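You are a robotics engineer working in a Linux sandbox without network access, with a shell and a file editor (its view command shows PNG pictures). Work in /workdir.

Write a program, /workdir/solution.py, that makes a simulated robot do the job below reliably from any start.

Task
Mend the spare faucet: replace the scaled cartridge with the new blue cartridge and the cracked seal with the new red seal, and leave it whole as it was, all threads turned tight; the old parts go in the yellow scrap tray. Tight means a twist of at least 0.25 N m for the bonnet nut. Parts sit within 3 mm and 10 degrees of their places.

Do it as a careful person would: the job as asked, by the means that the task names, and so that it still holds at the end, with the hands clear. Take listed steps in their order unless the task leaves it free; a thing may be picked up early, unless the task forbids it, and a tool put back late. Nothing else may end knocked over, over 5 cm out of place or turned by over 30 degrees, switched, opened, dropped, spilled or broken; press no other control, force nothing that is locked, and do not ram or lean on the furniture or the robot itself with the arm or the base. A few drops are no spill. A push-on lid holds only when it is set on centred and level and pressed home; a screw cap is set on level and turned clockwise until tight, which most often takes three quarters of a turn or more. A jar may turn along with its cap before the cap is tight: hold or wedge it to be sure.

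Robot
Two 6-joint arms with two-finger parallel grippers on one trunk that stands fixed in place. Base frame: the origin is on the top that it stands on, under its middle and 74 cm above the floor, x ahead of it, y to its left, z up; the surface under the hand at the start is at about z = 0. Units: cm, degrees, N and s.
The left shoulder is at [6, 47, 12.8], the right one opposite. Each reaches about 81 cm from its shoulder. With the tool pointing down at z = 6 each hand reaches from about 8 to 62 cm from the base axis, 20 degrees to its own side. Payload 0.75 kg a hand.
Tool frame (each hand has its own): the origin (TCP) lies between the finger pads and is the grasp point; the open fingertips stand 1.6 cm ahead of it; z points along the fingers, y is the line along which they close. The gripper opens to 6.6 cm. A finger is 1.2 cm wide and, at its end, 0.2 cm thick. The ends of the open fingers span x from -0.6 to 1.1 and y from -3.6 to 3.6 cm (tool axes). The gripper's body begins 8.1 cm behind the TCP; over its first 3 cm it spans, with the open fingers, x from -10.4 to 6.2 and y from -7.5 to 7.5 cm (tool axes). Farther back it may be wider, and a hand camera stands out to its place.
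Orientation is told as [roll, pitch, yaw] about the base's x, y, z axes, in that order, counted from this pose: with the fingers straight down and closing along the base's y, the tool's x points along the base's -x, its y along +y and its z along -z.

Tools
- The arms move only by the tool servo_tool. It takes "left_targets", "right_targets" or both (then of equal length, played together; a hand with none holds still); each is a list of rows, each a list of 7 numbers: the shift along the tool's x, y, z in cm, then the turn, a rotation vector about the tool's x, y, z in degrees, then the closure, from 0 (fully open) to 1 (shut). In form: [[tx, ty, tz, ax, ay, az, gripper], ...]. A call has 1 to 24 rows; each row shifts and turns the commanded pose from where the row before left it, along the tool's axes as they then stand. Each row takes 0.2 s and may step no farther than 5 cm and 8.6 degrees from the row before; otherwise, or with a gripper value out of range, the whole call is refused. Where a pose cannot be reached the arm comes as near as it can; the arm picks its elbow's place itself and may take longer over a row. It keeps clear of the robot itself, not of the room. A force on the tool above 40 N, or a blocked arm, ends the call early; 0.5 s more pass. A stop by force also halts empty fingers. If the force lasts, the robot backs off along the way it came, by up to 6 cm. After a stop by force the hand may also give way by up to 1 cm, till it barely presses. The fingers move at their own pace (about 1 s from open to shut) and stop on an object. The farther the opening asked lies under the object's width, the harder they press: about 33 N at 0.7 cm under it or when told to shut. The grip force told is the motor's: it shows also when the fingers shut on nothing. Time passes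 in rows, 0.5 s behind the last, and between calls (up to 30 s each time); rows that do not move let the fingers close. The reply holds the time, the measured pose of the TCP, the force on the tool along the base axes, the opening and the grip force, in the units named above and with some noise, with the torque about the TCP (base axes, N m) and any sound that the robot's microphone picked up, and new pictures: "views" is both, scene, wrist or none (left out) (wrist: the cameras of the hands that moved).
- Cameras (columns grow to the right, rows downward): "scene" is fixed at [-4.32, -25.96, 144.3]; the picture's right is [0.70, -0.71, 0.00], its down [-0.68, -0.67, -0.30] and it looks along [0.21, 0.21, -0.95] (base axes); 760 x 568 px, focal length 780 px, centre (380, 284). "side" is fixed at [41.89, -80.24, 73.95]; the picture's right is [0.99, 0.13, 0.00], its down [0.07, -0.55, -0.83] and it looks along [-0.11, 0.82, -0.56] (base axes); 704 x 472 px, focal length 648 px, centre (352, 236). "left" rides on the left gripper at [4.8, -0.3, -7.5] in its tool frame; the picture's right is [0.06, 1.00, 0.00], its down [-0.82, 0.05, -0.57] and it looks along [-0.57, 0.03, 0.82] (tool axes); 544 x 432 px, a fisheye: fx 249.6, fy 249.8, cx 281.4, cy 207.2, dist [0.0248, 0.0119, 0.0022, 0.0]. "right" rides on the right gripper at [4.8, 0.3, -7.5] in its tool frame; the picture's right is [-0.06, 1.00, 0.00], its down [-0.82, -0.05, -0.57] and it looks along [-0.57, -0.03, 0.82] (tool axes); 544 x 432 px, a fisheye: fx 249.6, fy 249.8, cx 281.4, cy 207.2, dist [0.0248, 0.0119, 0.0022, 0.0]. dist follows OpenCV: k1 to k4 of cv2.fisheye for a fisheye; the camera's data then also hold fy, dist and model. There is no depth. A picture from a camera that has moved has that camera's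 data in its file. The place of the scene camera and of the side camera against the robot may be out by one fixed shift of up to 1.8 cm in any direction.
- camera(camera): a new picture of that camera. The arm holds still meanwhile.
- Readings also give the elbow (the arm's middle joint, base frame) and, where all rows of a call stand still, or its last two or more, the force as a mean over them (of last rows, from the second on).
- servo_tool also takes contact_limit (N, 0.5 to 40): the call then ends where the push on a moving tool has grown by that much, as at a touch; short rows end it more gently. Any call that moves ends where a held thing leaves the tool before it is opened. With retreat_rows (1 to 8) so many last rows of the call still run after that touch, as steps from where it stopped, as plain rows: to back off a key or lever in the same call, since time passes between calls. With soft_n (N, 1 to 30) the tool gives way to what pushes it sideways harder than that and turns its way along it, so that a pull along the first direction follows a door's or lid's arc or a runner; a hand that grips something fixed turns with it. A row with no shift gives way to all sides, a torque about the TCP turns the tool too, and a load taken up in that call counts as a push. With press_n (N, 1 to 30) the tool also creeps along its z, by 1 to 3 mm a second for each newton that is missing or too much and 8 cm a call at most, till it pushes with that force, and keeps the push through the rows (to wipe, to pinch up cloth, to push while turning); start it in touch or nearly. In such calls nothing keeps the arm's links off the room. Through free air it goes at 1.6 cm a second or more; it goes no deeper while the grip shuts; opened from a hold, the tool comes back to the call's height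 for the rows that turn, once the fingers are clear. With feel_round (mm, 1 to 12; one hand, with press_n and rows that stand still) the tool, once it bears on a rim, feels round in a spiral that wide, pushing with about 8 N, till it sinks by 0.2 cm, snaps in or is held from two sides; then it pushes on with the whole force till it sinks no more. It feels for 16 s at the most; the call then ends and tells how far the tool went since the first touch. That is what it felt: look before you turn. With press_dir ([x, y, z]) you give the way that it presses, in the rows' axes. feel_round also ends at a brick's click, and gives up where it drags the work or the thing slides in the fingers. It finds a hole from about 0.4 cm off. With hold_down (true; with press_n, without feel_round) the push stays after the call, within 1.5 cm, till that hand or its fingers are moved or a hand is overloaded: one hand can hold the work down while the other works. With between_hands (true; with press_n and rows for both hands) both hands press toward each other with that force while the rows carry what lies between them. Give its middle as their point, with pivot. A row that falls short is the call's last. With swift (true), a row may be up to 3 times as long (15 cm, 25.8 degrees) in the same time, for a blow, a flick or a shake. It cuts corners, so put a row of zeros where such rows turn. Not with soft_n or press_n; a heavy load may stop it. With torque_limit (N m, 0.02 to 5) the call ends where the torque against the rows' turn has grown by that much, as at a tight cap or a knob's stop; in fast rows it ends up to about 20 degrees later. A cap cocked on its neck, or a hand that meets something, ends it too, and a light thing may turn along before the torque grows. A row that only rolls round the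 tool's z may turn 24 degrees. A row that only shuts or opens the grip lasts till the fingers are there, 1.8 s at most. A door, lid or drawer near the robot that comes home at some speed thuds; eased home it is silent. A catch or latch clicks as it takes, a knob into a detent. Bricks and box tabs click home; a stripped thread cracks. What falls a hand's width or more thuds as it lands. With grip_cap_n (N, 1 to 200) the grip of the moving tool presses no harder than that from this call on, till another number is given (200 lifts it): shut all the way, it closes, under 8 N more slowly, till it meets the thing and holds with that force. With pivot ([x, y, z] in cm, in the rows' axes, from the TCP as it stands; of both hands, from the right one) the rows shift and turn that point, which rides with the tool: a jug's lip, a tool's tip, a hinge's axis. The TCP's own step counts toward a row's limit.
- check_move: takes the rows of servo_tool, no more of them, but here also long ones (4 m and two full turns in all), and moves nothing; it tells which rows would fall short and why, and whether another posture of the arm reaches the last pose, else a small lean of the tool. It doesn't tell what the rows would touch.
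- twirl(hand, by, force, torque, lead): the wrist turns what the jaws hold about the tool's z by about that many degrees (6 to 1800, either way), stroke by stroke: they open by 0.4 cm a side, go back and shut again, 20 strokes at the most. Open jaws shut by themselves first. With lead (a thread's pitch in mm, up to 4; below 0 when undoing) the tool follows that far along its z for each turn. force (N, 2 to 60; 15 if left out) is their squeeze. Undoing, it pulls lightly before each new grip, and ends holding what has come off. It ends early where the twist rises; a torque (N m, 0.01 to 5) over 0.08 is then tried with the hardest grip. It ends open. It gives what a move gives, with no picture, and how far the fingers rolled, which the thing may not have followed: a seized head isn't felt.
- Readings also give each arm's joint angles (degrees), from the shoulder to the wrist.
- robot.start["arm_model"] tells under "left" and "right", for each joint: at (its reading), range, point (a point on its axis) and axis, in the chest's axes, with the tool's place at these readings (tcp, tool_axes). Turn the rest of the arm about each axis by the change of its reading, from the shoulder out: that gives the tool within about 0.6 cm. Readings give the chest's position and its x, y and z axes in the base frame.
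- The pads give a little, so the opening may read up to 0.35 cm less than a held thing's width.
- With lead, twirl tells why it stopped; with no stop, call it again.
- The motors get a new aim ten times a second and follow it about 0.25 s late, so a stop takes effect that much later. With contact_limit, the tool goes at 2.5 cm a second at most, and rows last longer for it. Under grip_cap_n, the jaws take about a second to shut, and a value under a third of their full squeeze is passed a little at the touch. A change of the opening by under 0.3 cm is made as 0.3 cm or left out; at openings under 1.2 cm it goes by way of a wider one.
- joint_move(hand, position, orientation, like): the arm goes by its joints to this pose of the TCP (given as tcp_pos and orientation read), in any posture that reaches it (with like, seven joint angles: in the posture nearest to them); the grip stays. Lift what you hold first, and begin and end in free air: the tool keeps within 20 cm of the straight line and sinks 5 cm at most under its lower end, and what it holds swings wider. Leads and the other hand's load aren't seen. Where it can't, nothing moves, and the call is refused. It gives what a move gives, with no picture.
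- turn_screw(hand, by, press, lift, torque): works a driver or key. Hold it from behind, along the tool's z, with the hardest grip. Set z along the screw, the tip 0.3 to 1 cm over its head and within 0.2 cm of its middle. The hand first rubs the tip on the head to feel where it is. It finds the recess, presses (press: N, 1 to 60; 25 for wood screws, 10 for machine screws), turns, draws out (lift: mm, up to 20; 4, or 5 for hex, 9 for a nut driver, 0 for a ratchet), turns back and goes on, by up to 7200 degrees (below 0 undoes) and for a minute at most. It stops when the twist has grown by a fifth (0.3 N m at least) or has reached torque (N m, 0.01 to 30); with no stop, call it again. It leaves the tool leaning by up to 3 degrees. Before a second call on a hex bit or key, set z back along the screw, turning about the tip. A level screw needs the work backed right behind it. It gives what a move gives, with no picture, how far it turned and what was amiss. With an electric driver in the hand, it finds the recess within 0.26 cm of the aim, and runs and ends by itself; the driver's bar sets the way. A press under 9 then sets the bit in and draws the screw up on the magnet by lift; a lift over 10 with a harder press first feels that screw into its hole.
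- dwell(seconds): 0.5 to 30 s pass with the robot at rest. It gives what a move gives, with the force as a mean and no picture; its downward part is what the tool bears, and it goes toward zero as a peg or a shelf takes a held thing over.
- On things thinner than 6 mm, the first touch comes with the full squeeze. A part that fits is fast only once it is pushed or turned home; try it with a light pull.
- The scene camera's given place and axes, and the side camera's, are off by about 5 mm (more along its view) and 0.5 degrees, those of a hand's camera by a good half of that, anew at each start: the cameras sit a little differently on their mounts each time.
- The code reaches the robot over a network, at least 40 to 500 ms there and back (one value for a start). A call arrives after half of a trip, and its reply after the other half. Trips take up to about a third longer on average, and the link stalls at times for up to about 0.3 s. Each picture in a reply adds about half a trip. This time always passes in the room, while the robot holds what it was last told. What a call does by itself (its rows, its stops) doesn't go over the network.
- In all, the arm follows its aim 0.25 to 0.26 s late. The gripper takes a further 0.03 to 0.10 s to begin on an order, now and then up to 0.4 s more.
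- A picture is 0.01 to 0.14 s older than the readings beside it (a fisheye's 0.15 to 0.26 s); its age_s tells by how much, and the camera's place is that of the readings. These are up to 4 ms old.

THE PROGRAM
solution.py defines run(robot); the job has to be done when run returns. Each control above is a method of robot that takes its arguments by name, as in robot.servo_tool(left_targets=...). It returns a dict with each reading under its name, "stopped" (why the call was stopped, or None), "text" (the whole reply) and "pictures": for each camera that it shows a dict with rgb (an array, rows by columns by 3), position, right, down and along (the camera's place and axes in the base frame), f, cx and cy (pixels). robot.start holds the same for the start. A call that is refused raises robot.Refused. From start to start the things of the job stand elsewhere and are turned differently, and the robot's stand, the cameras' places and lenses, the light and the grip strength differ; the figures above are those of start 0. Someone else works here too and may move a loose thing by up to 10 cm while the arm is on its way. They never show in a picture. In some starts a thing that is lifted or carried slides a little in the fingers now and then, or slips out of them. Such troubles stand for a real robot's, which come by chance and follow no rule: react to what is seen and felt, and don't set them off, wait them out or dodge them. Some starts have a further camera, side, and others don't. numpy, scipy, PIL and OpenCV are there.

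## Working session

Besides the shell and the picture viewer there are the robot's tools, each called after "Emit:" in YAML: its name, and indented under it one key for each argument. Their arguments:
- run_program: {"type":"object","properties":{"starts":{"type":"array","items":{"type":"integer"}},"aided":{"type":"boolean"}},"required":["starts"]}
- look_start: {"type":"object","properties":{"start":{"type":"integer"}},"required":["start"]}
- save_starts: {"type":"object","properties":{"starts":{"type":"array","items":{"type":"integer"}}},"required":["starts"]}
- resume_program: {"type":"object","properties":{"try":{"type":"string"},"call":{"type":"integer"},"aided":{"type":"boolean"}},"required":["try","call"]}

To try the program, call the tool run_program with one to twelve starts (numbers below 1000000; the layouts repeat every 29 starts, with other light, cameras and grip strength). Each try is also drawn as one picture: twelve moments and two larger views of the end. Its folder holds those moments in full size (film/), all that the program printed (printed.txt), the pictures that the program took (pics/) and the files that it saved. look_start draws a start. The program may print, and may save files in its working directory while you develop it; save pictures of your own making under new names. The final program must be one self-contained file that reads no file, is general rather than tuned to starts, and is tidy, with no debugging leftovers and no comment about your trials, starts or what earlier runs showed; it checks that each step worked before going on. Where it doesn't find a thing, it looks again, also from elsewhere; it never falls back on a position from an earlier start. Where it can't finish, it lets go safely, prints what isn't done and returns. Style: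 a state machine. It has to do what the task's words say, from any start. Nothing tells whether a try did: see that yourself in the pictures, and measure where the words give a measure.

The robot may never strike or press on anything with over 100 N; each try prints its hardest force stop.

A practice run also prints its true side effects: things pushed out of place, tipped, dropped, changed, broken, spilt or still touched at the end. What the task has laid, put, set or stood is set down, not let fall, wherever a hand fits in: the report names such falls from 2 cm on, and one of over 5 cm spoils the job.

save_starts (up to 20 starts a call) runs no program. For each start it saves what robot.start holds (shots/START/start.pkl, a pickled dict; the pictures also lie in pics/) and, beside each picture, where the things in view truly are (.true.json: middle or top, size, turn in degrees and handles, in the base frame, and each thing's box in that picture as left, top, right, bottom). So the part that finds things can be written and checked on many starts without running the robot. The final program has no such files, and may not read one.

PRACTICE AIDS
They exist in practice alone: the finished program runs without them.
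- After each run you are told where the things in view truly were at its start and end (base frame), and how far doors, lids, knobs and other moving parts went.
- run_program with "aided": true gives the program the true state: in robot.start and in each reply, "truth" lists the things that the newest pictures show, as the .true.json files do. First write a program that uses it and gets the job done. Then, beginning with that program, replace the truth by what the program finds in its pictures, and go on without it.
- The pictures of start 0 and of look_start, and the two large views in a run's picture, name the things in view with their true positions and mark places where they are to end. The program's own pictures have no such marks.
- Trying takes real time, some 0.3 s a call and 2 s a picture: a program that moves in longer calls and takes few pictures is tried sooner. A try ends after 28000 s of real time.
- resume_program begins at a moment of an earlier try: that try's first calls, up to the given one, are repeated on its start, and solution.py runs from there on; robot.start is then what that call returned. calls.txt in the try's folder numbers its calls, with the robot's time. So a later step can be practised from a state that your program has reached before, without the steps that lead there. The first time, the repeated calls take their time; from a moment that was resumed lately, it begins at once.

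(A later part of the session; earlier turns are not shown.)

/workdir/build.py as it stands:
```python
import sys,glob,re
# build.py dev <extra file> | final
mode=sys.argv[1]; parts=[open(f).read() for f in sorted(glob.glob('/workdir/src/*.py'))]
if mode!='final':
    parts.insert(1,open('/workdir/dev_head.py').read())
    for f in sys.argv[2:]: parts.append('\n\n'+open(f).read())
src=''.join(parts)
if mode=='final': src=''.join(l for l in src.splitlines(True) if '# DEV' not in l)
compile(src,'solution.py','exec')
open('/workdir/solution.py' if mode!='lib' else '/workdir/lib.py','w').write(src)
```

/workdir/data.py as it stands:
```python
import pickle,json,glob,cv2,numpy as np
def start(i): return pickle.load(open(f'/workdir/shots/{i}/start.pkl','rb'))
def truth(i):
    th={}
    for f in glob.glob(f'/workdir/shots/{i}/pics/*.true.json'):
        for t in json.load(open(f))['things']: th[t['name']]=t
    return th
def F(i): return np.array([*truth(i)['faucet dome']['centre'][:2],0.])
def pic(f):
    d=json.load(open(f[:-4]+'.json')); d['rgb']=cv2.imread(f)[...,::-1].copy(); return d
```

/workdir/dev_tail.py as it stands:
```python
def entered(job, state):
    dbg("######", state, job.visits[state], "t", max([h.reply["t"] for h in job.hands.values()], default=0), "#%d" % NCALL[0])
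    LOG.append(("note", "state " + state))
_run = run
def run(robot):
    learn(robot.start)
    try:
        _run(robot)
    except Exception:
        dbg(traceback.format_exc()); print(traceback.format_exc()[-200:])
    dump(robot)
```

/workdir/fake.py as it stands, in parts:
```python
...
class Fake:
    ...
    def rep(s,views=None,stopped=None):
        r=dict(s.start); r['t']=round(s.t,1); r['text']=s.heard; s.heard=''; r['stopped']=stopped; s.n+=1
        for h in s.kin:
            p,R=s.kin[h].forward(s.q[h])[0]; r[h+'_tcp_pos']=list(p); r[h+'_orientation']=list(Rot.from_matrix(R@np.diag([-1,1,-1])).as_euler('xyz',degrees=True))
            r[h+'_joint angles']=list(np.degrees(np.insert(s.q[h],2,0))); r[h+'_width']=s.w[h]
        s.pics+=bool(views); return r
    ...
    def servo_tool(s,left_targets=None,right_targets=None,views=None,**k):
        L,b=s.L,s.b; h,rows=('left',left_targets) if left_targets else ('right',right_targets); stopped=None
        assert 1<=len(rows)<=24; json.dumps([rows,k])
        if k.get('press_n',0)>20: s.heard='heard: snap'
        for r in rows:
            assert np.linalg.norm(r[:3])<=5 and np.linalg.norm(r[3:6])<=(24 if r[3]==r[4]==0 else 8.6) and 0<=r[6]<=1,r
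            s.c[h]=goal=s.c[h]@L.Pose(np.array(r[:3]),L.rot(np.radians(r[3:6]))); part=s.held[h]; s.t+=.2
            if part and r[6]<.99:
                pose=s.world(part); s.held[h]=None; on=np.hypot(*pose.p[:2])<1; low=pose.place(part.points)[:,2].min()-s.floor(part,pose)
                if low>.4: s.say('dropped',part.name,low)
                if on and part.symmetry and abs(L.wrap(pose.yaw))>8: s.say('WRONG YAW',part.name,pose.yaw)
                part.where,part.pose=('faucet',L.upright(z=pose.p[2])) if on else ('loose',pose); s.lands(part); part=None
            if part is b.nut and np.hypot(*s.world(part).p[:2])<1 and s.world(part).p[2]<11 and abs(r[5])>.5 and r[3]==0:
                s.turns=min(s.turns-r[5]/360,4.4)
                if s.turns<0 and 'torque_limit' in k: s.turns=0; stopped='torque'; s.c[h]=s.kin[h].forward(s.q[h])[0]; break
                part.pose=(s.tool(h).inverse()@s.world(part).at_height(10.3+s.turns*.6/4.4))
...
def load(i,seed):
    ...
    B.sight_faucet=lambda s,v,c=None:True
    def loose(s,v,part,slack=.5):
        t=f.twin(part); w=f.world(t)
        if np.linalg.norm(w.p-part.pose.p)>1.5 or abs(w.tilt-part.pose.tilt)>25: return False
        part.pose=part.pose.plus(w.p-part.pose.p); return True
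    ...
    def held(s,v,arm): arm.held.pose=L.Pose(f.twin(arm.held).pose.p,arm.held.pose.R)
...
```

```bash
cd /workdir; head -c 29000 src/f_hand.py
```

```text
# ---------------------------------------------------------------- handling the parts

def clearance(tool, opening, things):
    """How far the points stay from the hand, taken as boxes (x from, x to, half width, z from, z to),
    and how far its body stays from the board and from the leaflet that leans behind that."""
    half = opening / 2
    x0, x1, wide, z0, z1 = vec([-0.3, 1.0, half + 0.55, 1.1, 1.6], [-0.4, 1.0, half + 0.9, 0.6, 1.1],
                               [-0.6, 1.1, half + 1.35, -0.1, 0.6], [-0.8, 1.2, half + 1.85, -0.9, -0.1],
                               [-1.5, 1.8, half + 3.0, -2.8, -0.9], [-2.5, 2.5, half + 4.2, -8.1, -2.8],
                               [2.5, 6.4, 2.2, -8.1, -7.0], [-10.4, 6.2, 7.5, -18.0, -8.1], [-6, 6, 6, -26, -18]).T
    x, y, z = tool.local(things[level_length(things - tool.back(10).p) < 17]).T[..., None]
    gaps = np.maximum([np.maximum(x0 - x, x - x1), np.abs(y) - wide, np.maximum(z0 - z, z - z1)], 0)
    floor, wall = tool.place(HAND_CORNERS)[:, 2] - BOARD[4], BOARD[1] + 3 - tool.place(HAND_BODY) @ vec(1, 0, -0.35)
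    return min(np.sqrt((gaps ** 2).sum(0).min(initial=99)), floor.min(), wall.min())


class Hand(Arm):
    """An arm that finds, takes, sets down and fits parts."""

    def lean(self):
        """How far the tool has to lean to reach over the faucet."""
        return float(np.clip(20 + 1.8 * (level_length(self.bench.faucet.p - self.shoulder()) - 55), 20, 36))

    def facing(self):
        return self.outward(self.bench.faucet.p) - self.bench.faucet.yaw

    def working_grasps(self, part):
        """The grasps by which a part goes on or off the faucet. The first one leaves a round part turned as it was."""
        headings = {LEVER: [0], CARTRIDGE: [-90 * self.sign]}.get(part.solid, self.facing() + np.arange(0, 360, 15))
        return [part.grasp(heading, self.lean()) for heading in headings]

    def hover(self, tool):
        return next((tool.back(distance) for distance in (8.5, 6.5) if self.reaches(tool.back(distance))), tool.back(4.5))

    def choose(self, options, but=None, merits=0.0, spare=4):
        """Each option is a list of tool poses with their openings. Returns the index of the one with the most room and the least twist
        among those that the arm can reach, or None."""
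        things = self.bench.obstacles(but)
        rooms = np.array([min(clearance(tool, opening, things) for tool, opening in option) for option in options])
        twists = np.array([max(abs(self.twist(tool)) for tool, _ in option) for option in options])
        refusals = 0
        for k in np.argsort(0.005 * twists - np.minimum(rooms, 1.5) - merits):
            tools = [tool for tool, _ in options[k]]
            if rooms[k] > 0.1 and refusals < 12 and all(self.reaches(tool.back(up), spare) for tool in tools for up in (0, 5)):
                if self.may_pass(self.route(tools[0].back(5)) + tools[:1]):
                    dbg("  chose", k, "of", len(options), "room %.1f twist %.0f" % (rooms[k], twists[k]))  # DEV
                    return k
                refusals += 1
        return None

    # ---- looking

    def viewpoint(self, p, distance, turn=0):
        """A tool pose that looks down onto a place, or None."""
        tools = [Pose(vec(p[0], p[1], 2), attitude(self.outward(p) + turn + swing, lean)).back(distance + more)
                 for more in (0, 5, 10) for lean in (10, 25, 40) for swing in (0, -30, 30, -60, 60)]
        k = self.choose([[(tool, FULL_OPEN + 3)] for tool in tools], merits=-0.1 * np.arange(len(tools)))
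        return None if k is None else tools[k]

    def overlook(self, p, distance, turn=0):
        tool = self.viewpoint(p, distance, turn)
        if tool is None:
            raise Trouble("the %s hand gets no view of %s" % (self.side, np.round(p[:2])))
        return self.travel(tool, look=True)

    def over_faucet(self):
        """A view of the faucet from close above."""
        tool = self.bench.axis() @ Pose(UP * 16, attitude(self.facing(), self.lean()))
        view = self.travel(tool.back(4), look=True)
        self.renew(view)
        return view

    def renew(self, view):
        """Sights the held part and the faucet."""
        if self.held and not self.bench.sight_held(view, self):
            raise Trouble("the %s is not seen in the hand" % self.held.name)
        if not self.bench.sight_faucet(view, self.held.bulk(self.pose()) if self.held else Solid()):
            raise Trouble("the faucet is not seen where it was")

    def find(self, part):
        """Looks for a part where it was last, then round about from two sides, then over this hand's side of the bench."""
        bench, last = self.bench, [part.pose.place(part.middle)] if part.pose else []
        note("find " + part.name, self)  # DEV
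        self.closure, part.beyond = 0.0, None
        if last and level_length(last[0] - bench.faucet.p) < 7:
            view = self.over_faucet()
            if part.solid is SEAL:
                foot, share = part.seat, bench.sight_seal(view, part)
            else:
                foot, share = bench.gauge(view, part, part.seat, bench.top(), slack=3.0)
            if share > 0.33:
                part.where, part.pose = "faucet", upright(z=foot)
                return
        if last and self.confirm(part, last[0]):
            return
        areas = [vec(x, y * self.sign, 0) for x, y in ((4, 16), (-10, 18), (-8, 36), (8, 34), (-12, 0), (10, 0), (2, -16))]
        for centre, turn in [(p, turn) for p in last for turn in (-40, 40)] + [(p, 0) for p in areas]:
            tool = self.viewpoint(centre, 22, turn)
            if tool is None:
                continue
            view = self.travel(tool, look=True)
            if part.new and any(self.confirm(part, lead) for lead in bench.tinted_spots([view], part)):
                return
            lead = Search(bench, part).add(view, (centre + view.pose.p) / 2, 18)
            if lead.share > 0.3 and self.confirm(part, lead.pose.place(part.middle)):
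                return
        part.beyond = self.side
        raise Trouble("the %s hand does not find the %s" % (self.side, part.name))

    def confirm(self, part, p):
        """Looks for a part at a place from close by, and from further sides till there is no doubt. Tells whether it is there."""
        search = Search(self.bench, part)
        for tool in filter(None, (self.viewpoint(p, 9 + part.height, turn) for turn in (0, 65, -65))):
            found = search.add(self.travel(tool, look=True), p, 4)
            p, trust = found.pose.place(part.middle), found.share + 0.1 * part.new
            if trust > (0.6 + found.leaning, 0.5, 0.37)[len(search.views) - 1]:
                part.where, part.pose = "loose", found.pose
                return True
            if trust < (0.25, 0.32, 1)[len(search.views) - 1]:
                break
        return False

    def find_tray(self):
        tray = self.bench.tray
        for centre, turn in [(tray.pose.p, turn) for turn in (0, 50) if tray.pose] + [(vec(x, 20, 0), 0) for x in (6, -6)]:
            if self.bench.search_tray(self.overlook(centre, 19, turn)):
                return
        raise Trouble("the tray is not to be found")

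    def find_lug(self, part):
        """Looks at a standing cartridge from side after side till its lug stands out, and turns the part's pose to it."""
        sightings, nearest = [], self.outward(part.pose.p) - part.pose.yaw
        for heading in sorted(range(0, 360, 90), key=lambda heading: abs(wrap(heading - nearest))):
            tools = [part.pose @ part.grasp(heading, lean).back(distance) for distance in (3.5, 6) for lean in (25, 15)]
            k = self.choose([[(tool, part.opening)] for tool in tools], part, -0.3 * np.arange(len(tools)))
            if k is not None:
                self.closure = 1 - part.opening / FULL_OPEN
                view = self.travel(tools[k], look=True)
                self.sight(view, part)
                sightings += [(self.bench.sight_lug(view, part.pose @ upright(yaw=yaw)), yaw) for yaw in (heading - 90, heading + 90)]
                if max(sightings)[0] > 0.22:
                    break
        part.pose = part.pose @ upright(yaw=max(sightings, default=(0, 0))[1])

    def sight(self, view, part, **options):
        """Renews the place of a part that the hand is making for."""
        if part.where == "faucet":
            self.renew(view)
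        elif not self.bench.sight_loose(view, part, **options):
            part.where = None
            raise Trouble("the %s is not where it was" % part.name)

    # ---- taking and setting down

    def off_ground(self, tool):
        """The pose, raised as far as it takes to keep the fingertips out of the ground."""
        tips = tool.place(FINGERTIPS * [1, 0, 1])
        return tool.plus(max(self.bench.ground(tips[0]) - tips[:, 2].min(), 0) * UP)

    def choose_grasp(self, part, grasps, later=()):
        """The best of the grasps for a loose part, or None. The first one is preferred, and so are those that
        come from the same side as one that is to be made later, and those that have not failed before."""
        tools = [self.off_ground(part.pose @ grasp) for grasp in grasps]
        merits = [grasp.merit + 0.5 * (grasp is grasps[0]) + 2 * max((grasp.R[:, 2] @ other.R[:, 2] for other in later), default=0)
                  - sum(tool.near(missed, 1.5, 20) for missed in self.misses) for grasp, tool in zip(grasps, tools)]
        k = self.choose([[(tool, grasp.opening)] for grasp, tool in zip(grasps, tools)], part, merits)
        return None if k is None else Grasp(part.pose.inverse() @ tools[k], grasps[k].width, grasps[k].opening)

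    def approach(self, part, grasp):
        """Brings the open hand to a grasp, sighting the part twice on the way."""
        self.closure, self.grasp = 1 - grasp.opening / FULL_OPEN, grasp
        self.sight(self.travel(self.hover(self.bench.pose_of(part) @ grasp), look=True), part)
        self.sight(self.move((self.bench.pose_of(part) @ grasp).back(2.8), look=True), part, enough=0.22)
        self.move(self.bench.pose_of(part) @ grasp, step=1.0)
        self.settle(self.bench.pose_of(part) @ grasp, 0.12)

    def seize(self, part, grasp, least, most):
        """Shuts the hand, which then holds the part if the width is within these bounds."""
        pose, nominal = self.bench.pose_of(part), grasp.inverse()
        shift = self.pose().local(pose.p) - nominal.p
        width = self.grip(0, grip_cap_n=part.squeeze)
        note("seized " + part.name, self)  # DEV
        if least < width < most:
            part.where, part.pose = "hand", nominal.plus(shift * [1, 0, 1])
            part.up, part.detour, part.wanted, part.fell = pose.R[2], False, [], True
            self.held, self.held_width = part, width
        else:
            self.grip(grasp.opening)

    def take(self, part, grasp):
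        """Takes hold of a part. For a flat one the fingertips go right down onto the ground. A seal with nothing
        inside it squashes, so the grip on the new one is then eased till it is nearly round."""
        if grasp is None:
            part.where, part.beyond = None, self.side
            raise Trouble("the %s hand cannot get at the %s" % (self.side, part.name))
        self.misses.append(self.bench.pose_of(part) @ grasp)
        try:
            self.approach(part, grasp)
            pad = (self.bench.pose_of(part) @ grasp).place(part.pad)
            if pad[2] < self.bench.ground(pad) + 0.7:
                self.sink(self.pose().plus(-0.3 * UP), unload=False)
            self.seize(part, grasp, 0.35 * grasp.width if part.solid is SEAL else max(grasp.width - 0.6, 0.25), grasp.width + 0.4)
        finally:
            if part.where == "loose":
                part.where = None
        if self.held is None:
            part.where, part.pose = None, self.bench.pose_of(part)
            self.move(self.pose().back(4))
            raise Trouble("the %s was missed" % part.name)
        self.misses.pop()
        if part.new and self.squashes() and grasp.width == part.width:
            self.grip(part.width - 0.4)

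    def peel(self, seal, cartridge):
        """Lifts a seal off the cartridge, which is just as wide. The leaning fingers feel their way down, so that
        their lowest corners pinch the seal alone; a short lift shows whether the cartridge stays."""
        bench, R = self.bench, attitude(self.facing(), max(self.lean(), 30))
        stood = seal.pose

        def grasp(height):
            return Grasp(Pose(rot_z(self.facing()) @ vec(0.1, 0, height) - R @ TIP, R), seal.width, seal.opening)

        def reach(height):
            tool = bench.axis() @ stood @ grasp(height)
            self.grip(3.7)
            for _ in range(3):
                self.settle(tool, 0.17, 0.14)
                self.swing(WRIST, tool.p[2] - self.pose().p[2])
                if -0.4 < (self.pose().p - tool.p) @ rot_z(tool.yaw)[:, 0] < 0.24:
                    break
            note("reached %.2f: %s" % (height, self.pose().p - tool.p), self)  # DEV
            return height + self.pose().p[2] - tool.p[2]

        self.approach(seal, grasp(0.7))
        self.renew(self.look())
        for height in np.arange(0.6, -0.7, -0.12):
            top = reach(height)
            if self.grip(2.3, grip_cap_n=seal.squeeze) > 2.55:
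                break
        for depth in vec(0.18, 0.06, -0.06) + 0.08 * seal.fell:
            self.seize(seal, grasp(reach(top - depth)), 2.55, 3.2)
            if self.held is None:
                break
            start = self.pose().p[2]
            self.swing(SHOULDER, 1.8)
            view = self.look()
            bench.sight_held(view, self)
            foot, share = bench.gauge(view, cartridge, cartridge.seat, cartridge.seat + 1.8, seal.bulk(self.pose()))
            if foot - cartridge.seat < 0.5 * (self.pose().p[2] - start) or share < 0.2:
                return self.pull_off()
            self.lower(start + 0.1)
            self.release("faucet")
            seal.pose = stood
        seal.where, seal.pose = None, bench.pose_of(seal)
        raise Trouble("the %s does not come off alone" % seal.name)

    def carried(self):
        return self.pose() @ self.held.pose

    def raise_by(self, height, step=0.7):
        view = self.move(self.pose().plus(height * UP), step=step, look=True)
        self.bench.sight_held(view, self)
        return view

    def pull_off(self):
        """Draws the held part straight up off the faucet."""
        self.raise_by(self.bench.top() + 1.0 - self.carried().p[2])
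        note("pulled off", self)  # DEV

    def take_off(self, part):
        self.take(part, self.working_grasps(part)[0])
        self.pull_off()

    def release(self, where):
        """Opens the hand; the part stays on the faucet or loose."""
        part, pose, self.held = self.held, self.carried(), None
        part.where, part.pose = where, upright(z=self.bench.axis().local(pose.p)[2]) if where == "faucet" else pose
        self.grip(self.grasp.opening)

    def choose_place(self, spots, up, grasps):
        """The best pose for the held part on one of the spots at which all these grasps can be made, or None."""
        part, bench = self.held, self.bench
        stance, things = part.stance(up), cKDTree(bench.obstacles()[:, :2])
        others = np.array([bench.faucet.p] + [other.pose.p for other in bench.at("loose")])
        places, merits = [], []
        for p in spots:
            for swing in range(-150, 151, 30):
                place = upright(*p, self.outward(p) + swing - (stance @ grasps[-1]).yaw) @ stance
                points = place.place(part.points)
                room = things.query(points[:, :2])[0].min()
                on_table = not inside(BOARD, points, -0.6).any()
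                if room > 0.6 and (bench.in_tray(points).all() if bench.in_tray(p) else on_table or inside(BOARD, points, 0.3).all()):
                    places.append(place)
                    apart, far = level_length(others - p).min(), level_length(p - self.shoulder())
                    merits.append(0.5 * min(room, 2.0) + 0.04 * min(apart, 12) - 0.05 * max(far - 44, 0) - 2 * on_table)
        options = [[(self.off_ground(place @ grasp), grasp.opening) for grasp in grasps] for place in places]
        k = self.choose(options, merits=merits, spare=10)
        return None if k is None else places[k]

    def put(self, spots):
        """Sets the held part down on the best of the spots."""
        part, bench = self.held, self.bench
        grasp = Grasp(part.pose.inverse(), self.held_width, self.grasp.opening)
        plans = [(part.up, [grasp, wanted]) for wanted in part.wanted] + [(part.up, [grasp]), (self.carried().R[2], [grasp])]
        place = next(filter(None, (self.choose_place(spots, *plan) for plan in plans)), None)
        if place is None:
            raise Trouble("there is no room to set the %s down" % part.name)
        view = self.travel(self.eased((place @ grasp).plus(7 * UP)), look=True)
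        bench.sight_held(view, self)
        if not part.pose.near(grasp.inverse(), 1.5, 12):
            raise Trouble("the %s has slid in the fingers" % part.name)
        if bench.in_tray(place.p):
            place = bench.tray.pose.inverse() @ place
            if not bench.sight_loose(view, bench.tray):
                raise Trouble("the tray is not where it was")
            place = bench.tray.pose @ place
        bench.snags.append(place.place(part.middle))
        tool = self.off_ground(place @ part.pose.inverse())
        self.move(tool.plus(0.9 * UP), step=2.0)
        self.settle(tool.plus(0.9 * UP), 0.25, 0.4, tries=2)
        part.fell = False
        if self.sink(tool.plus(-0.4 * UP), 0.65) > 1.1:
            part.fell = True
            raise Trouble("the %s does not come down on its spot" % part.name)
        note("down " + part.name, self)  # DEV
        bench.snags.pop()
        self.release("loose")
        part.pose = place.plus((part.pose.p - place.p) * [1, 1, 0])
        if not bench.sight_loose(self.move(self.pose().back(5), step=2.0, look=True), part, 0.3):
            part.where = None

    # ---- fitting

    def fitting(self, foot, outward=0.0):
        """The tool's pose that holds the part upright over the faucet's axis, with its foot at this height."""
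        held = self.held.pose.inverse()
        if not -5 < np.degrees(np.arctan2(-held.R[2, 0], -held.R[2, 2])) < 48:
            raise Trouble("the %s has turned in the fingers" % self.held.name)
        place = rot_z(self.facing()) @ vec(outward, 0, foot)
        return self.bench.axis() @ upright(*place, 0 if self.held.symmetry else self.facing() - held.yaw) @ held

    def gone_in(self):
        """Tells by a new view whether the held part has gone into its place."""
        self.renew(self.look())
        foot = self.bench.axis().local(self.carried().p)
        dbg("  foot", foot)  # DEV
        return foot[2] < self.held.sunk and level_length(foot) < 0.5

    def centre(self, foot, outward, tolerance):
        for tries_left in range(3, -1, -1):
            goal = self.fitting(foot, outward)
            miss = (goal @ self.held.pose).p - self.carried().p
            dbg("  centre", foot, -miss)  # DEV
            slack = tolerance + 0.2 * (tries_left == 0)
            if level_length(miss) < slack and abs(miss[2]) < 0.15 + 1.5 * slack:
                return
            if tries_left:
                self.settle(goal, 0.6 * tolerance, 0.1 + tolerance, tries=3)
                self.renew(self.look())
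        raise Trouble("the %s does not come to rest over the faucet" % self.held.name)

    def come_over(self, outward=0.0):
        """Brings the held part in over the faucet, and down to just above where it has to enter."""
        entry, clear = self.held.entry, self.bench.top() + 1.2
        self.renew(self.travel(self.fitting(clear + 0.3, -4), look=True))
        self.settle(self.fitting(clear + 0.1, -4), 0.6, 0.4, tries=2)
        for foot in np.linspace(clear, entry + 1.1, 1 + int((clear - entry + 1.8) / 3.3)):
            self.renew(self.move(self.fitting(foot), step=1.2, look=True))
            self.centre(foot, 0.0, 0.2)
        self.centre(entry + 0.45, outward, 0.08)

    def fit(self):
        """Lowers the held part onto the faucet till it has gone in, and lets it go there."""
        part = self.held
        self.come_over()
        self.swing(SHOULDER, -1.25, touching=True, contact_limit=22)
        note("nodded " + part.name, self)  # DEV
        self.sink(self.fitting(part.sunk - 0.9))
        note("sunk " + part.name, self)  # DEV
        for options in (dict(force=8), dict(force=12, feel_round=4), None):
            if self.gone_in():
                self.press(6)
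                return self.release("faucet")
            if options:
                self.press(**options)
                note("pressed %s" % options, self)  # DEV
        raise Trouble("the %s does not go onto the faucet" % part.name)

    def slip_over(self):
        """Works the held seal over the cartridge's collar: its far side dips in first, and drawn inward it
        lets the near side follow. A squashed one is let go on the collar, to spring open over it."""
        seal, squashed = self.held, self.squashes()
        self.come_over(0.0 if squashed else 0.25)
        lift, inward = self.fitting(0).p[2], -rot_z(self.facing())[:, 0]
        self.lower(lift + seal.entry - 0.1)
        note("hooked %s" % self.bench.axis().local(self.carried().p), self)  # DEV
        if not squashed:
            draw = self.arc(WRIST, (self.fitting(0, -0.4).p - self.pose().p) @ inward, inward)
            drop = self.arc(SHOULDER, lift + seal.sunk - self.pose(self.q + draw[-1]).p[2])
            self.follow(self.q + np.vstack([draw, draw[-1], draw[-1] + drop]), touching=True)
        note("lowered %s" % self.bench.axis().local(self.carried().p), self)  # DEV
        self.release("faucet")

    def tamp(self, part, opening, force):
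        """Presses a part home from above with the fingertips. They give way outward under the load,
        the less so the more upright they are."""
        spot = rot_z(self.facing()) @ vec(-0.007 * force, 0, part.pose.p[2] + part.height)

        def touching(lean, height):
            R = attitude(self.facing(), lean)
            return self.bench.axis() @ Pose(spot + height * UP - R @ TIP, R)

        lean = next((lean for lean in range(0, 36, 4) if self.reaches(touching(lean, 1.5), 6)), 36)
        self.renew(self.move(self.pose().at_height(touching(lean, 1.5).p[2]), touching(lean, 1.2), step=1.5, look=True))
        self.grip(opening, grip_cap_n=200)
        self.settle(touching(lean, 0.6), 0.12, 0.35)
        self.swing(SHOULDER, touching(lean, -0.2).p[2] - self.pose().p[2], contact_limit=22)
        self.press(force)
        note("tamped %s %d" % (part.name, force), self)  # DEV
        self.move(self.eased(self.pose().plus((1.5 + force / 12) * UP)), step=0.7)
        note("unloaded", self)  # DEV
        self.closure = 0.0

    def proud(self, part):
        """Backs off, and returns how far a part on the faucet stands above its seat."""
        view = self.over_faucet()
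        foot, share = self.bench.gauge(view, part, part.seat, part.sunk + 0.6)
        if share < 0.27:
            foot, share = self.bench.gauge(view, part, part.seat, part.sunk + 0.6, slack=3.0)
        if share < 0.27:
            part.where, part.pose = None, self.bench.pose_of(part)
            raise Trouble("the %s is not seen on the faucet" % part.name)
        part.pose = upright(z=foot)
        return foot - part.seat

    # ---- turning the nut

    def above_nut(self):
        """Poses from which the hand comes down round the nut, straightening as it goes."""
        return [self.bench.axis() @ Pose(UP * z, attitude(self.facing(), lean)) for z, lean in ((18.5, 15), (15.0, 4), (12.6, 0))]

    def enter_nut(self):
        self.closure = 1 - self.bench.nut.opening / FULL_OPEN
        self.renew(self.travel(self.above_nut()[0], look=True))
        self.move(*self.above_nut()[1:], step=1.5)

    def leave_nut(self):
        self.grip(self.bench.nut.opening)
        self.roll(0)
        self.move(*self.above_nut()[1::-1], step=1.5)

    def regrip_nut(self, angle):
        """Opens, rolls the wrist to the angle, centres it and grips anew; returns the height of the nut's foot."""
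        nut = self.bench.nut
        if self.closure > 0.99:
            self.grip(nut.opening)
        if not self.roll(angle, look=True):
            raise Trouble("the hand does not roll freely round the nut")
        view = self.look(self.reply["pictures"][self.side])
        self.renew(view)
        foot, share = self.bench.gauge(view, nut, nut.pose.p[2], nut.pose.p[2])
        if share > 0.3:
            nut.pose = upright(z=foot)
        self.settle(Pose(self.above_nut()[2].p, attitude(self.pose().yaw)), 0.1, 0.3, tries=2)
        if abs(self.grip(0, grip_cap_n=200) + 0.1 - nut.width) > 0.5:
            raise Trouble("the nut is not between the fingers")
        note("regripped", self)  # DEV
        return nut.pose.p[2]
```

```bash
cd /workdir; tail -c +29001 src/f_hand.py; cat src/g_job.py
```

```text
# ---------------------------------------------------------------- the job as a state machine

OPPOSITE = {"left": "right", "right": "left"}


class Job:
    """Each state is a method that returns the next one's name, or raises Trouble and is entered again."""
    STEPS = {"survey": "find the faucet", "lever_off": "take the lever off", "dome_off": "take the dome off",
             "undo_nut": "undo the bonnet nut", "nut_off": "take the nut off", "scrap_seal": "scrap the cracked seal",
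             "scrap_cartridge": "scrap the scaled cartridge", "fit_cartridge": "fit the new cartridge",
             "fit_seal": "fit the new seal", "nut_on": "put the nut on", "tighten_nut": "tighten the nut",
             "dome_on": "put the dome on", "lever_on": "put the lever on", "check": "check the work"}

    def __init__(self, robot):
        self.robot, self.bench, self.hands, self.visits = robot, Bench(), {}, Counter()

    def use(self, side=None):
        """The hand on that side, or else the one nearer to the faucet; the other one withdraws."""
        left, right = (level_length(self.bench.faucet.p - self.hands[s].shoulder()) for s in ("left", "right"))
        side = side or ("right" if right < left - 4 else "left")
        self.hands[OPPOSITE[side]].rest()
        return self.hands[side]

    def locate(self, hand, part):
        """Finds a part that is lost. What the hand does not find or get at, the other one sets down midway between them."""
        other, bench = self.hands[OPPOSITE[hand.side]], self.bench
        if part.beyond == hand.side or other.held is part:
            self.use(other.side)
            if part.where is None:
                other.find(part)
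            if part.where == "loose":
                other.take(part, other.choose_grasp(part, part.level_grasps()))
                other.raise_by(3.0)
            if part.where == "hand":
                other.put([p for p in bench.side_spots(1) + bench.side_spots(-1) if abs(other.frame.place(p)[1]) < 12])
            self.use(hand.side)
        if part.where is None:
            hand.find(part)

    def survey(self):
        bench, pictures = self.bench, self.robot.start["pictures"]
        if self.visits["survey"] > 1:
            pictures = {name: self.robot.camera(camera=name)["pictures"][name] for name in pictures}
        fixed = [View(pictures[name]) for name in ("scene", "side") if name in pictures]
        frame, quality = find_board(fixed[0])
        if quality < 0.5 and len(fixed) > 1:
            frame, quality = find_board(fixed[1])
        dbg("board", frame.p, frame.yaw, quality)  # DEV
        self.hands = self.hands or {side: Hand(self.robot, side, frame, bench) for side in ("left", "right")}
        if quality < 0.4:
            for hand in self.hands.values():
                hand.frame = upright(30)
                hand.rest()
            raise Trouble("the board with the faucet is not to be found")
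        views = [view.posed(frame.inverse() @ view.pose) for view in fixed]
        for side, hand in self.hands.items():
            hand.frame = frame
            views.append(hand.look(pictures[side]))
        bench.search_tray(views[-2]) or bench.search_tray(views[0])
        for part in (bench.cartridge, bench.seal):
            part.pose = next((upright(*p) for p in bench.tinted_spots(views, part)), None)
        hand = self.use()
        if hand.side == "left":
            hand.find_tray()
        else:
            hand.find(bench.cartridge)
        return "lever_off"

    # ---- taking it apart

    def park(self, hand, part):
        """Takes a part off the faucet, or up from where it has fallen, and stands it on the board."""
        self.locate(hand, part)
        if part.where == "faucet":
            hand.take_off(part)
        if part.fallen():
            self.fetch(hand, part)
        if part.where == "hand":
            hand.put(self.bench.side_spots(hand.sign))

    def lever_off(self):
        self.park(self.use(), self.bench.lever)
        return "dome_off"

    def dome_off(self):
        self.park(self.use(), self.bench.dome)
        return "undo_nut"

    def undo_nut(self):
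        hand = self.use()
        hand.enter_nut()
        try:
            for _ in range(6 if self.visits["nut_off"] == 0 else 2):
                hand.regrip_nut(-165)
                hand.roll(165)
        finally:
            hand.leave_nut()
        return "nut_off"

    def nut_off(self):
        hand, nut = self.use(), self.bench.nut
        if nut.where == "faucet":
            hand.take(nut, hand.working_grasps(nut)[0])
            tool, before = hand.pose(), hand.carried().p[2]
            hand.raise_by(1.1, step=0.25)
            if hand.carried().p[2] < before + 0.4:
                hand.sink(tool)
                hand.release("faucet")
                return "undo_nut"
            hand.pull_off()
        self.park(hand, nut)
        return "scrap_seal"

    def scrap(self, hand, part):
        """Sees to it that a part which is off the faucet ends in the tray. One that fell there is set down anew."""
        self.locate(hand, part)
        if part.where == "loose" and (part.fell or not self.bench.scrapped(part)):
            grasp, part.fell = hand.choose_grasp(part, part.level_grasps()), False
            if grasp or not self.bench.scrapped(part):
                hand.take(part, grasp)
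                hand.raise_by(3.0)
        if part.where == "hand":
            hand.find_tray()
            hand.put(self.bench.tray_spots())
        if part.where is None:
            hand.find(part)
        if not self.bench.scrapped(part):
            raise Trouble("the %s is not seen in the tray" % part.name)

    def scrap_seal(self):
        hand, part = self.use("left"), self.bench.old_seal
        self.locate(hand, part)
        if part.where == "faucet":
            hand.peel(part, self.bench.old_cartridge)
        self.scrap(hand, part)
        return "scrap_cartridge"

    def scrap_cartridge(self):
        hand, part = self.use("left"), self.bench.old_cartridge
        self.locate(hand, part)
        if part.where == "faucet":
            hand.take_off(part)
        self.scrap(hand, part)
        return "fit_cartridge"

    # ---- building it up

    def fetch(self, hand, part):
        """Lifts a loose part by a working grasp. Till one can be made, it is set down anew: turned up by a quarter
        if it has fallen over, or else where the hand gets at it. So is one that has twice failed to go on."""
        grasps = hand.working_grasps(part)
        if hand.held is part and not part.detour:
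            part.misfits += 1
            part.detour, part.wanted = part.misfits % 2 == 0, grasps[::len(grasps) // 6 + 1]
        for _ in range(6):
            if hand.held is part and part.detour:
                hand.put(self.bench.side_spots(hand.sign))
                if not part.wanted:
                    part.where = None
            self.locate(hand, part)
            if part.where != "loose":
                return
            fallen = part.fallen()
            if part.solid is CARTRIDGE and not fallen:
                hand.find_lug(part)
            wanted = part.righting_grasps() if fallen else grasps
            grasp = hand.choose_grasp(part, wanted)
            if grasp is None:
                hand.take(part, hand.choose_grasp(part, part.level_grasps(), wanted))
                part.detour, part.wanted = True, wanted[::len(wanted) // 6 + 1]
            else:
                hand.take(part, grasp)
                if fallen:
                    part.detour, part.up = True, unit(part.up * (part.up @ grasp.R[:, 2]) - grasp.R[:, 2])
            hand.raise_by(9.0 if fallen and part.solid is LEVER else 3.0)
        raise Trouble("the %s cannot be got into the hand as it is needed" % part.name)

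    def refit(self, hand, part):
        """Brings a part onto the faucet and lets it go there."""
        self.fetch(hand, part)
        if part.where == "faucet" and part.pose.p[2] > part.sunk:
            hand.take_off(part)
        if part.where == "hand":
            hand.fit()

    def fit_cartridge(self):
        hand, part = self.use("right"), self.bench.cartridge
        self.refit(hand, part)
        if 0.25 < hand.proud(part) < 1.0:
            hand.tamp(part, 0, 15)
            hand.proud(part)
        if part.pose.p[2] > part.seat + 0.25:
            raise Trouble("the new cartridge is not home")
        part.pose = upright(z=part.seat)
        return "fit_seal"

    def fit_seal(self):
        hand, bench, part = self.use("right"), self.bench, self.bench.seal
        self.fetch(hand, part)
        if part.where == "hand":
            hand.slip_over()
        part.pose = upright(z=part.seat)
        if not bench.sight_seal(hand.over_faucet(), part):
            part.where, part.pose = None, bench.pose_of(part)
            raise Trouble("the new seal is not seen round the cartridge")
        return "nut_on"

    def nut_on(self):
        self.refit(self.use(), self.bench.nut)
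        return "tighten_nut"

    def tighten_nut(self):
        hand, nut = self.use(), self.bench.nut
        hand.enter_nut()
        try:
            for stroke in range(16):
                foot = hand.regrip_nut(105)
                if stroke % 4 == 3 and foot > nut.seat + 0.55:
                    hand.press(8)
                if hand.roll(-105, rows=24, torque_limit=0.3):
                    continue
                note("stop", hand)  # DEV
                if foot > nut.seat + 0.35:
                    hand.roll(165)
                    continue
                hand.regrip_nut(0)
                if not hand.roll(-16, rows=11, torque_limit=0.33):
                    note("tight", hand)  # DEV
                    nut.pose = upright(z=nut.seat)
                    return "dome_on"
                note("not tight", hand)  # DEV
        finally:
            hand.leave_nut()
        raise Trouble("the nut does not get tight")

    def snap_on(self, hand, part, opening):
        """Fits a part and presses it till it snaps."""
        if part.where != "faucet":
            hand.heard = ""
        self.refit(hand, part)
        for force in (28, 30, 30, None):
            proud = hand.proud(part)
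            if proud < 0.25 and ("snap" in hand.heard or force is None):
                part.pose = upright(z=part.seat)
                return
            if force is None or part.seat + proud > part.sunk:
                raise Trouble("the %s does not snap home" % part.name)
            hand.tamp(part, opening, force)

    def dome_on(self):
        self.snap_on(self.use(), self.bench.dome, 2.9)
        return "lever_on"

    def lever_on(self):
        self.snap_on(self.use(), self.bench.lever, 1.3)
        return "check"

    def check(self):
        hand, bench = self.use("left"), self.bench
        for part in (bench.old_seal, bench.old_cartridge):
            if part.where == "loose":
                view = hand.overlook(part.pose.p, 14)
                if not bench.sight_loose(view, part):
                    part.where = None
                if not bench.sight_loose(view, bench.tray):
                    hand.find_tray()
            self.scrap(hand, part)
        hand.rest()
        return "done"

    # ---- after trouble

    def recover(self):
        for hand in self.hands.values():
            if hand.held is None and hand.closure > 0.99:
                hand.grip(min(max(hand.width, hand.held_width) + 1.4, FULL_OPEN))
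        if self.bench.lost:
            hand = next((hand for hand in self.hands.values() if hand.held), None) or self.use()
            self.bench.search_faucet(hand.overlook(self.bench.faucet.p, 28))

    def give_up(self, state):
        """Sets down what the hands hold, on a free spot or else right below, and withdraws them."""
        for hand in self.hands.values():
            for step in (lambda: hand.held and hand.put(self.bench.side_spots(hand.sign)),
                         lambda: hand.held and hand.sink(hand.pose().at_height(2), 2.5),
                         lambda: hand.held and hand.release("loose"), hand.rest):
                try:
                    step()
                except (Trouble, self.robot.Refused) as trouble:
                    print("while letting go:", trouble)
        names = list(self.STEPS)
        print("Not done:", "; ".join(self.STEPS[name] for name in names[names.index(state):]))


def run(robot):
    job, state = Job(robot), "survey"
    while state != "done":
        job.visits[state] += 1
        if job.visits[state] > 10:
            return job.give_up(state)
        try:
            entered(job, state)  # DEV
            job.recover()
            state = getattr(job, state)()
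        except (Trouble, robot.Refused) as trouble:
            print("%s: %s" % (job.STEPS[state], trouble))
            dbg("TROUBLE", state, trouble)  # DEV
    print("The faucet is mended.")
```

```bash
cd /workdir; python3 - <<'E'
s=open('fake.py').read()
s=s.replace("def loose(s,v,part,slack=.5):","def loose(s,v,part,slack=.5,enough=.33):")
s=s.replace("r[h+'_width']=s.w[h]","r[h+'_width']=s.w[h]; r[h+'_grip_force']=10.*bool(s.held[h])")
s=s.replace("if part and r[6]<.99:","if part and 6.6*(1-r[6])>s.w[h]+.1:")
open('fake.py','w').write(s)
E
python3 build.py lib; python3 build.py dev dev_tail.py; time OMP_NUM_THREADS=1 python3 fake.py 0 2 4 13 12:1100 18:1150 7:1010 9:1020 3:1130 5:1140
```

```text
@@ 0 t 461 calls 263 pics 95 cpu 7 | -4,12h-73 10,10h-94 -0,21h0 9,20h-24 6,24h-20 1,-26h-254 | OK | 
@@ 2 t 442 calls 250 pics 87 cpu 7 | 13,-24h23 -8,-18h48 2,-25h-1 8,20h-11 6,24h-39 | OK | 
@@ 4 t 481 calls 275 pics 99 cpu 8 | -1,15h-16 10,10h-99 -8,21h-104 9,20h-30 6,24h-27 -9,-16h-268 -9,-26h52 | OK | 
@@ 13 t 466 calls 264 pics 94 cpu 7 | 9,-16h34 -3,-13h48 3,-25h27 8,20h-11 6,24h-39 -9,-26h-262 | OK | 
@@ 12:1100 t 483 calls 275 pics 102 cpu 7 | -4,12h-80 10,10h-98 -0,21h-3 9,20h-27 6,24h-23 -9,-27h-55 | scrap the cracked seal: the cracked seal slipped from the hand / OK | ['SLIP cracked seal [-1. 15.  1.] 0']
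@@ 18:1150 t 491 calls 284 pics 104 cpu 8 | -3,12h-53 12,10h-72 -0,21h-12 9,20h-35 6,24h-33 6,-20h68 -9,-25h47 | fit the new seal: the new seal slipped from the hand / OK | ['SLIP new seal [ -1. -27.   1.] 0']
@@ 7:1010 t 462 calls 262 pics 97 cpu 7 | 10,10h-99 -0,16h-12 9,20h-30 6,24h-27 -6,-14h-30 | take the lever off: the lever slipped from the hand / OK | ['SLIP lever [-5. 15.  1.] 11']
@@ 9:1020 t 463 calls 262 pics 96 cpu 7 | -5,12h-89 -0,17h8 9,19h-40 7,23h-38 9,10h-120 | take the dome off: the dome slipped from the hand / OK | ['SLIP dome [16.  5.  0.] 0']
@@ 3:1130 t 460 calls 262 pics 96 cpu 6 | -1,15h-15 10,10h-99 -8,21h-104 9,20h-30 6,24h-27 | fit the new seal: the new seal slipped from the hand / OK | ['SLIP new seal [  2. -25.   1.] 0']
@@ 5:1140 t 456 calls 261 pics 96 cpu 6 | -3,12h-53 12,10h-72 -0,21h-12 9,20h-35 6,24h-33 | put the nut on: the bonnet nut slipped from the hand / OK | ['SLIP bonnet nut [-9. 25.  1.] 0']
real	0m37.500s
user	1m11.440s
sys	0m0.327s
```

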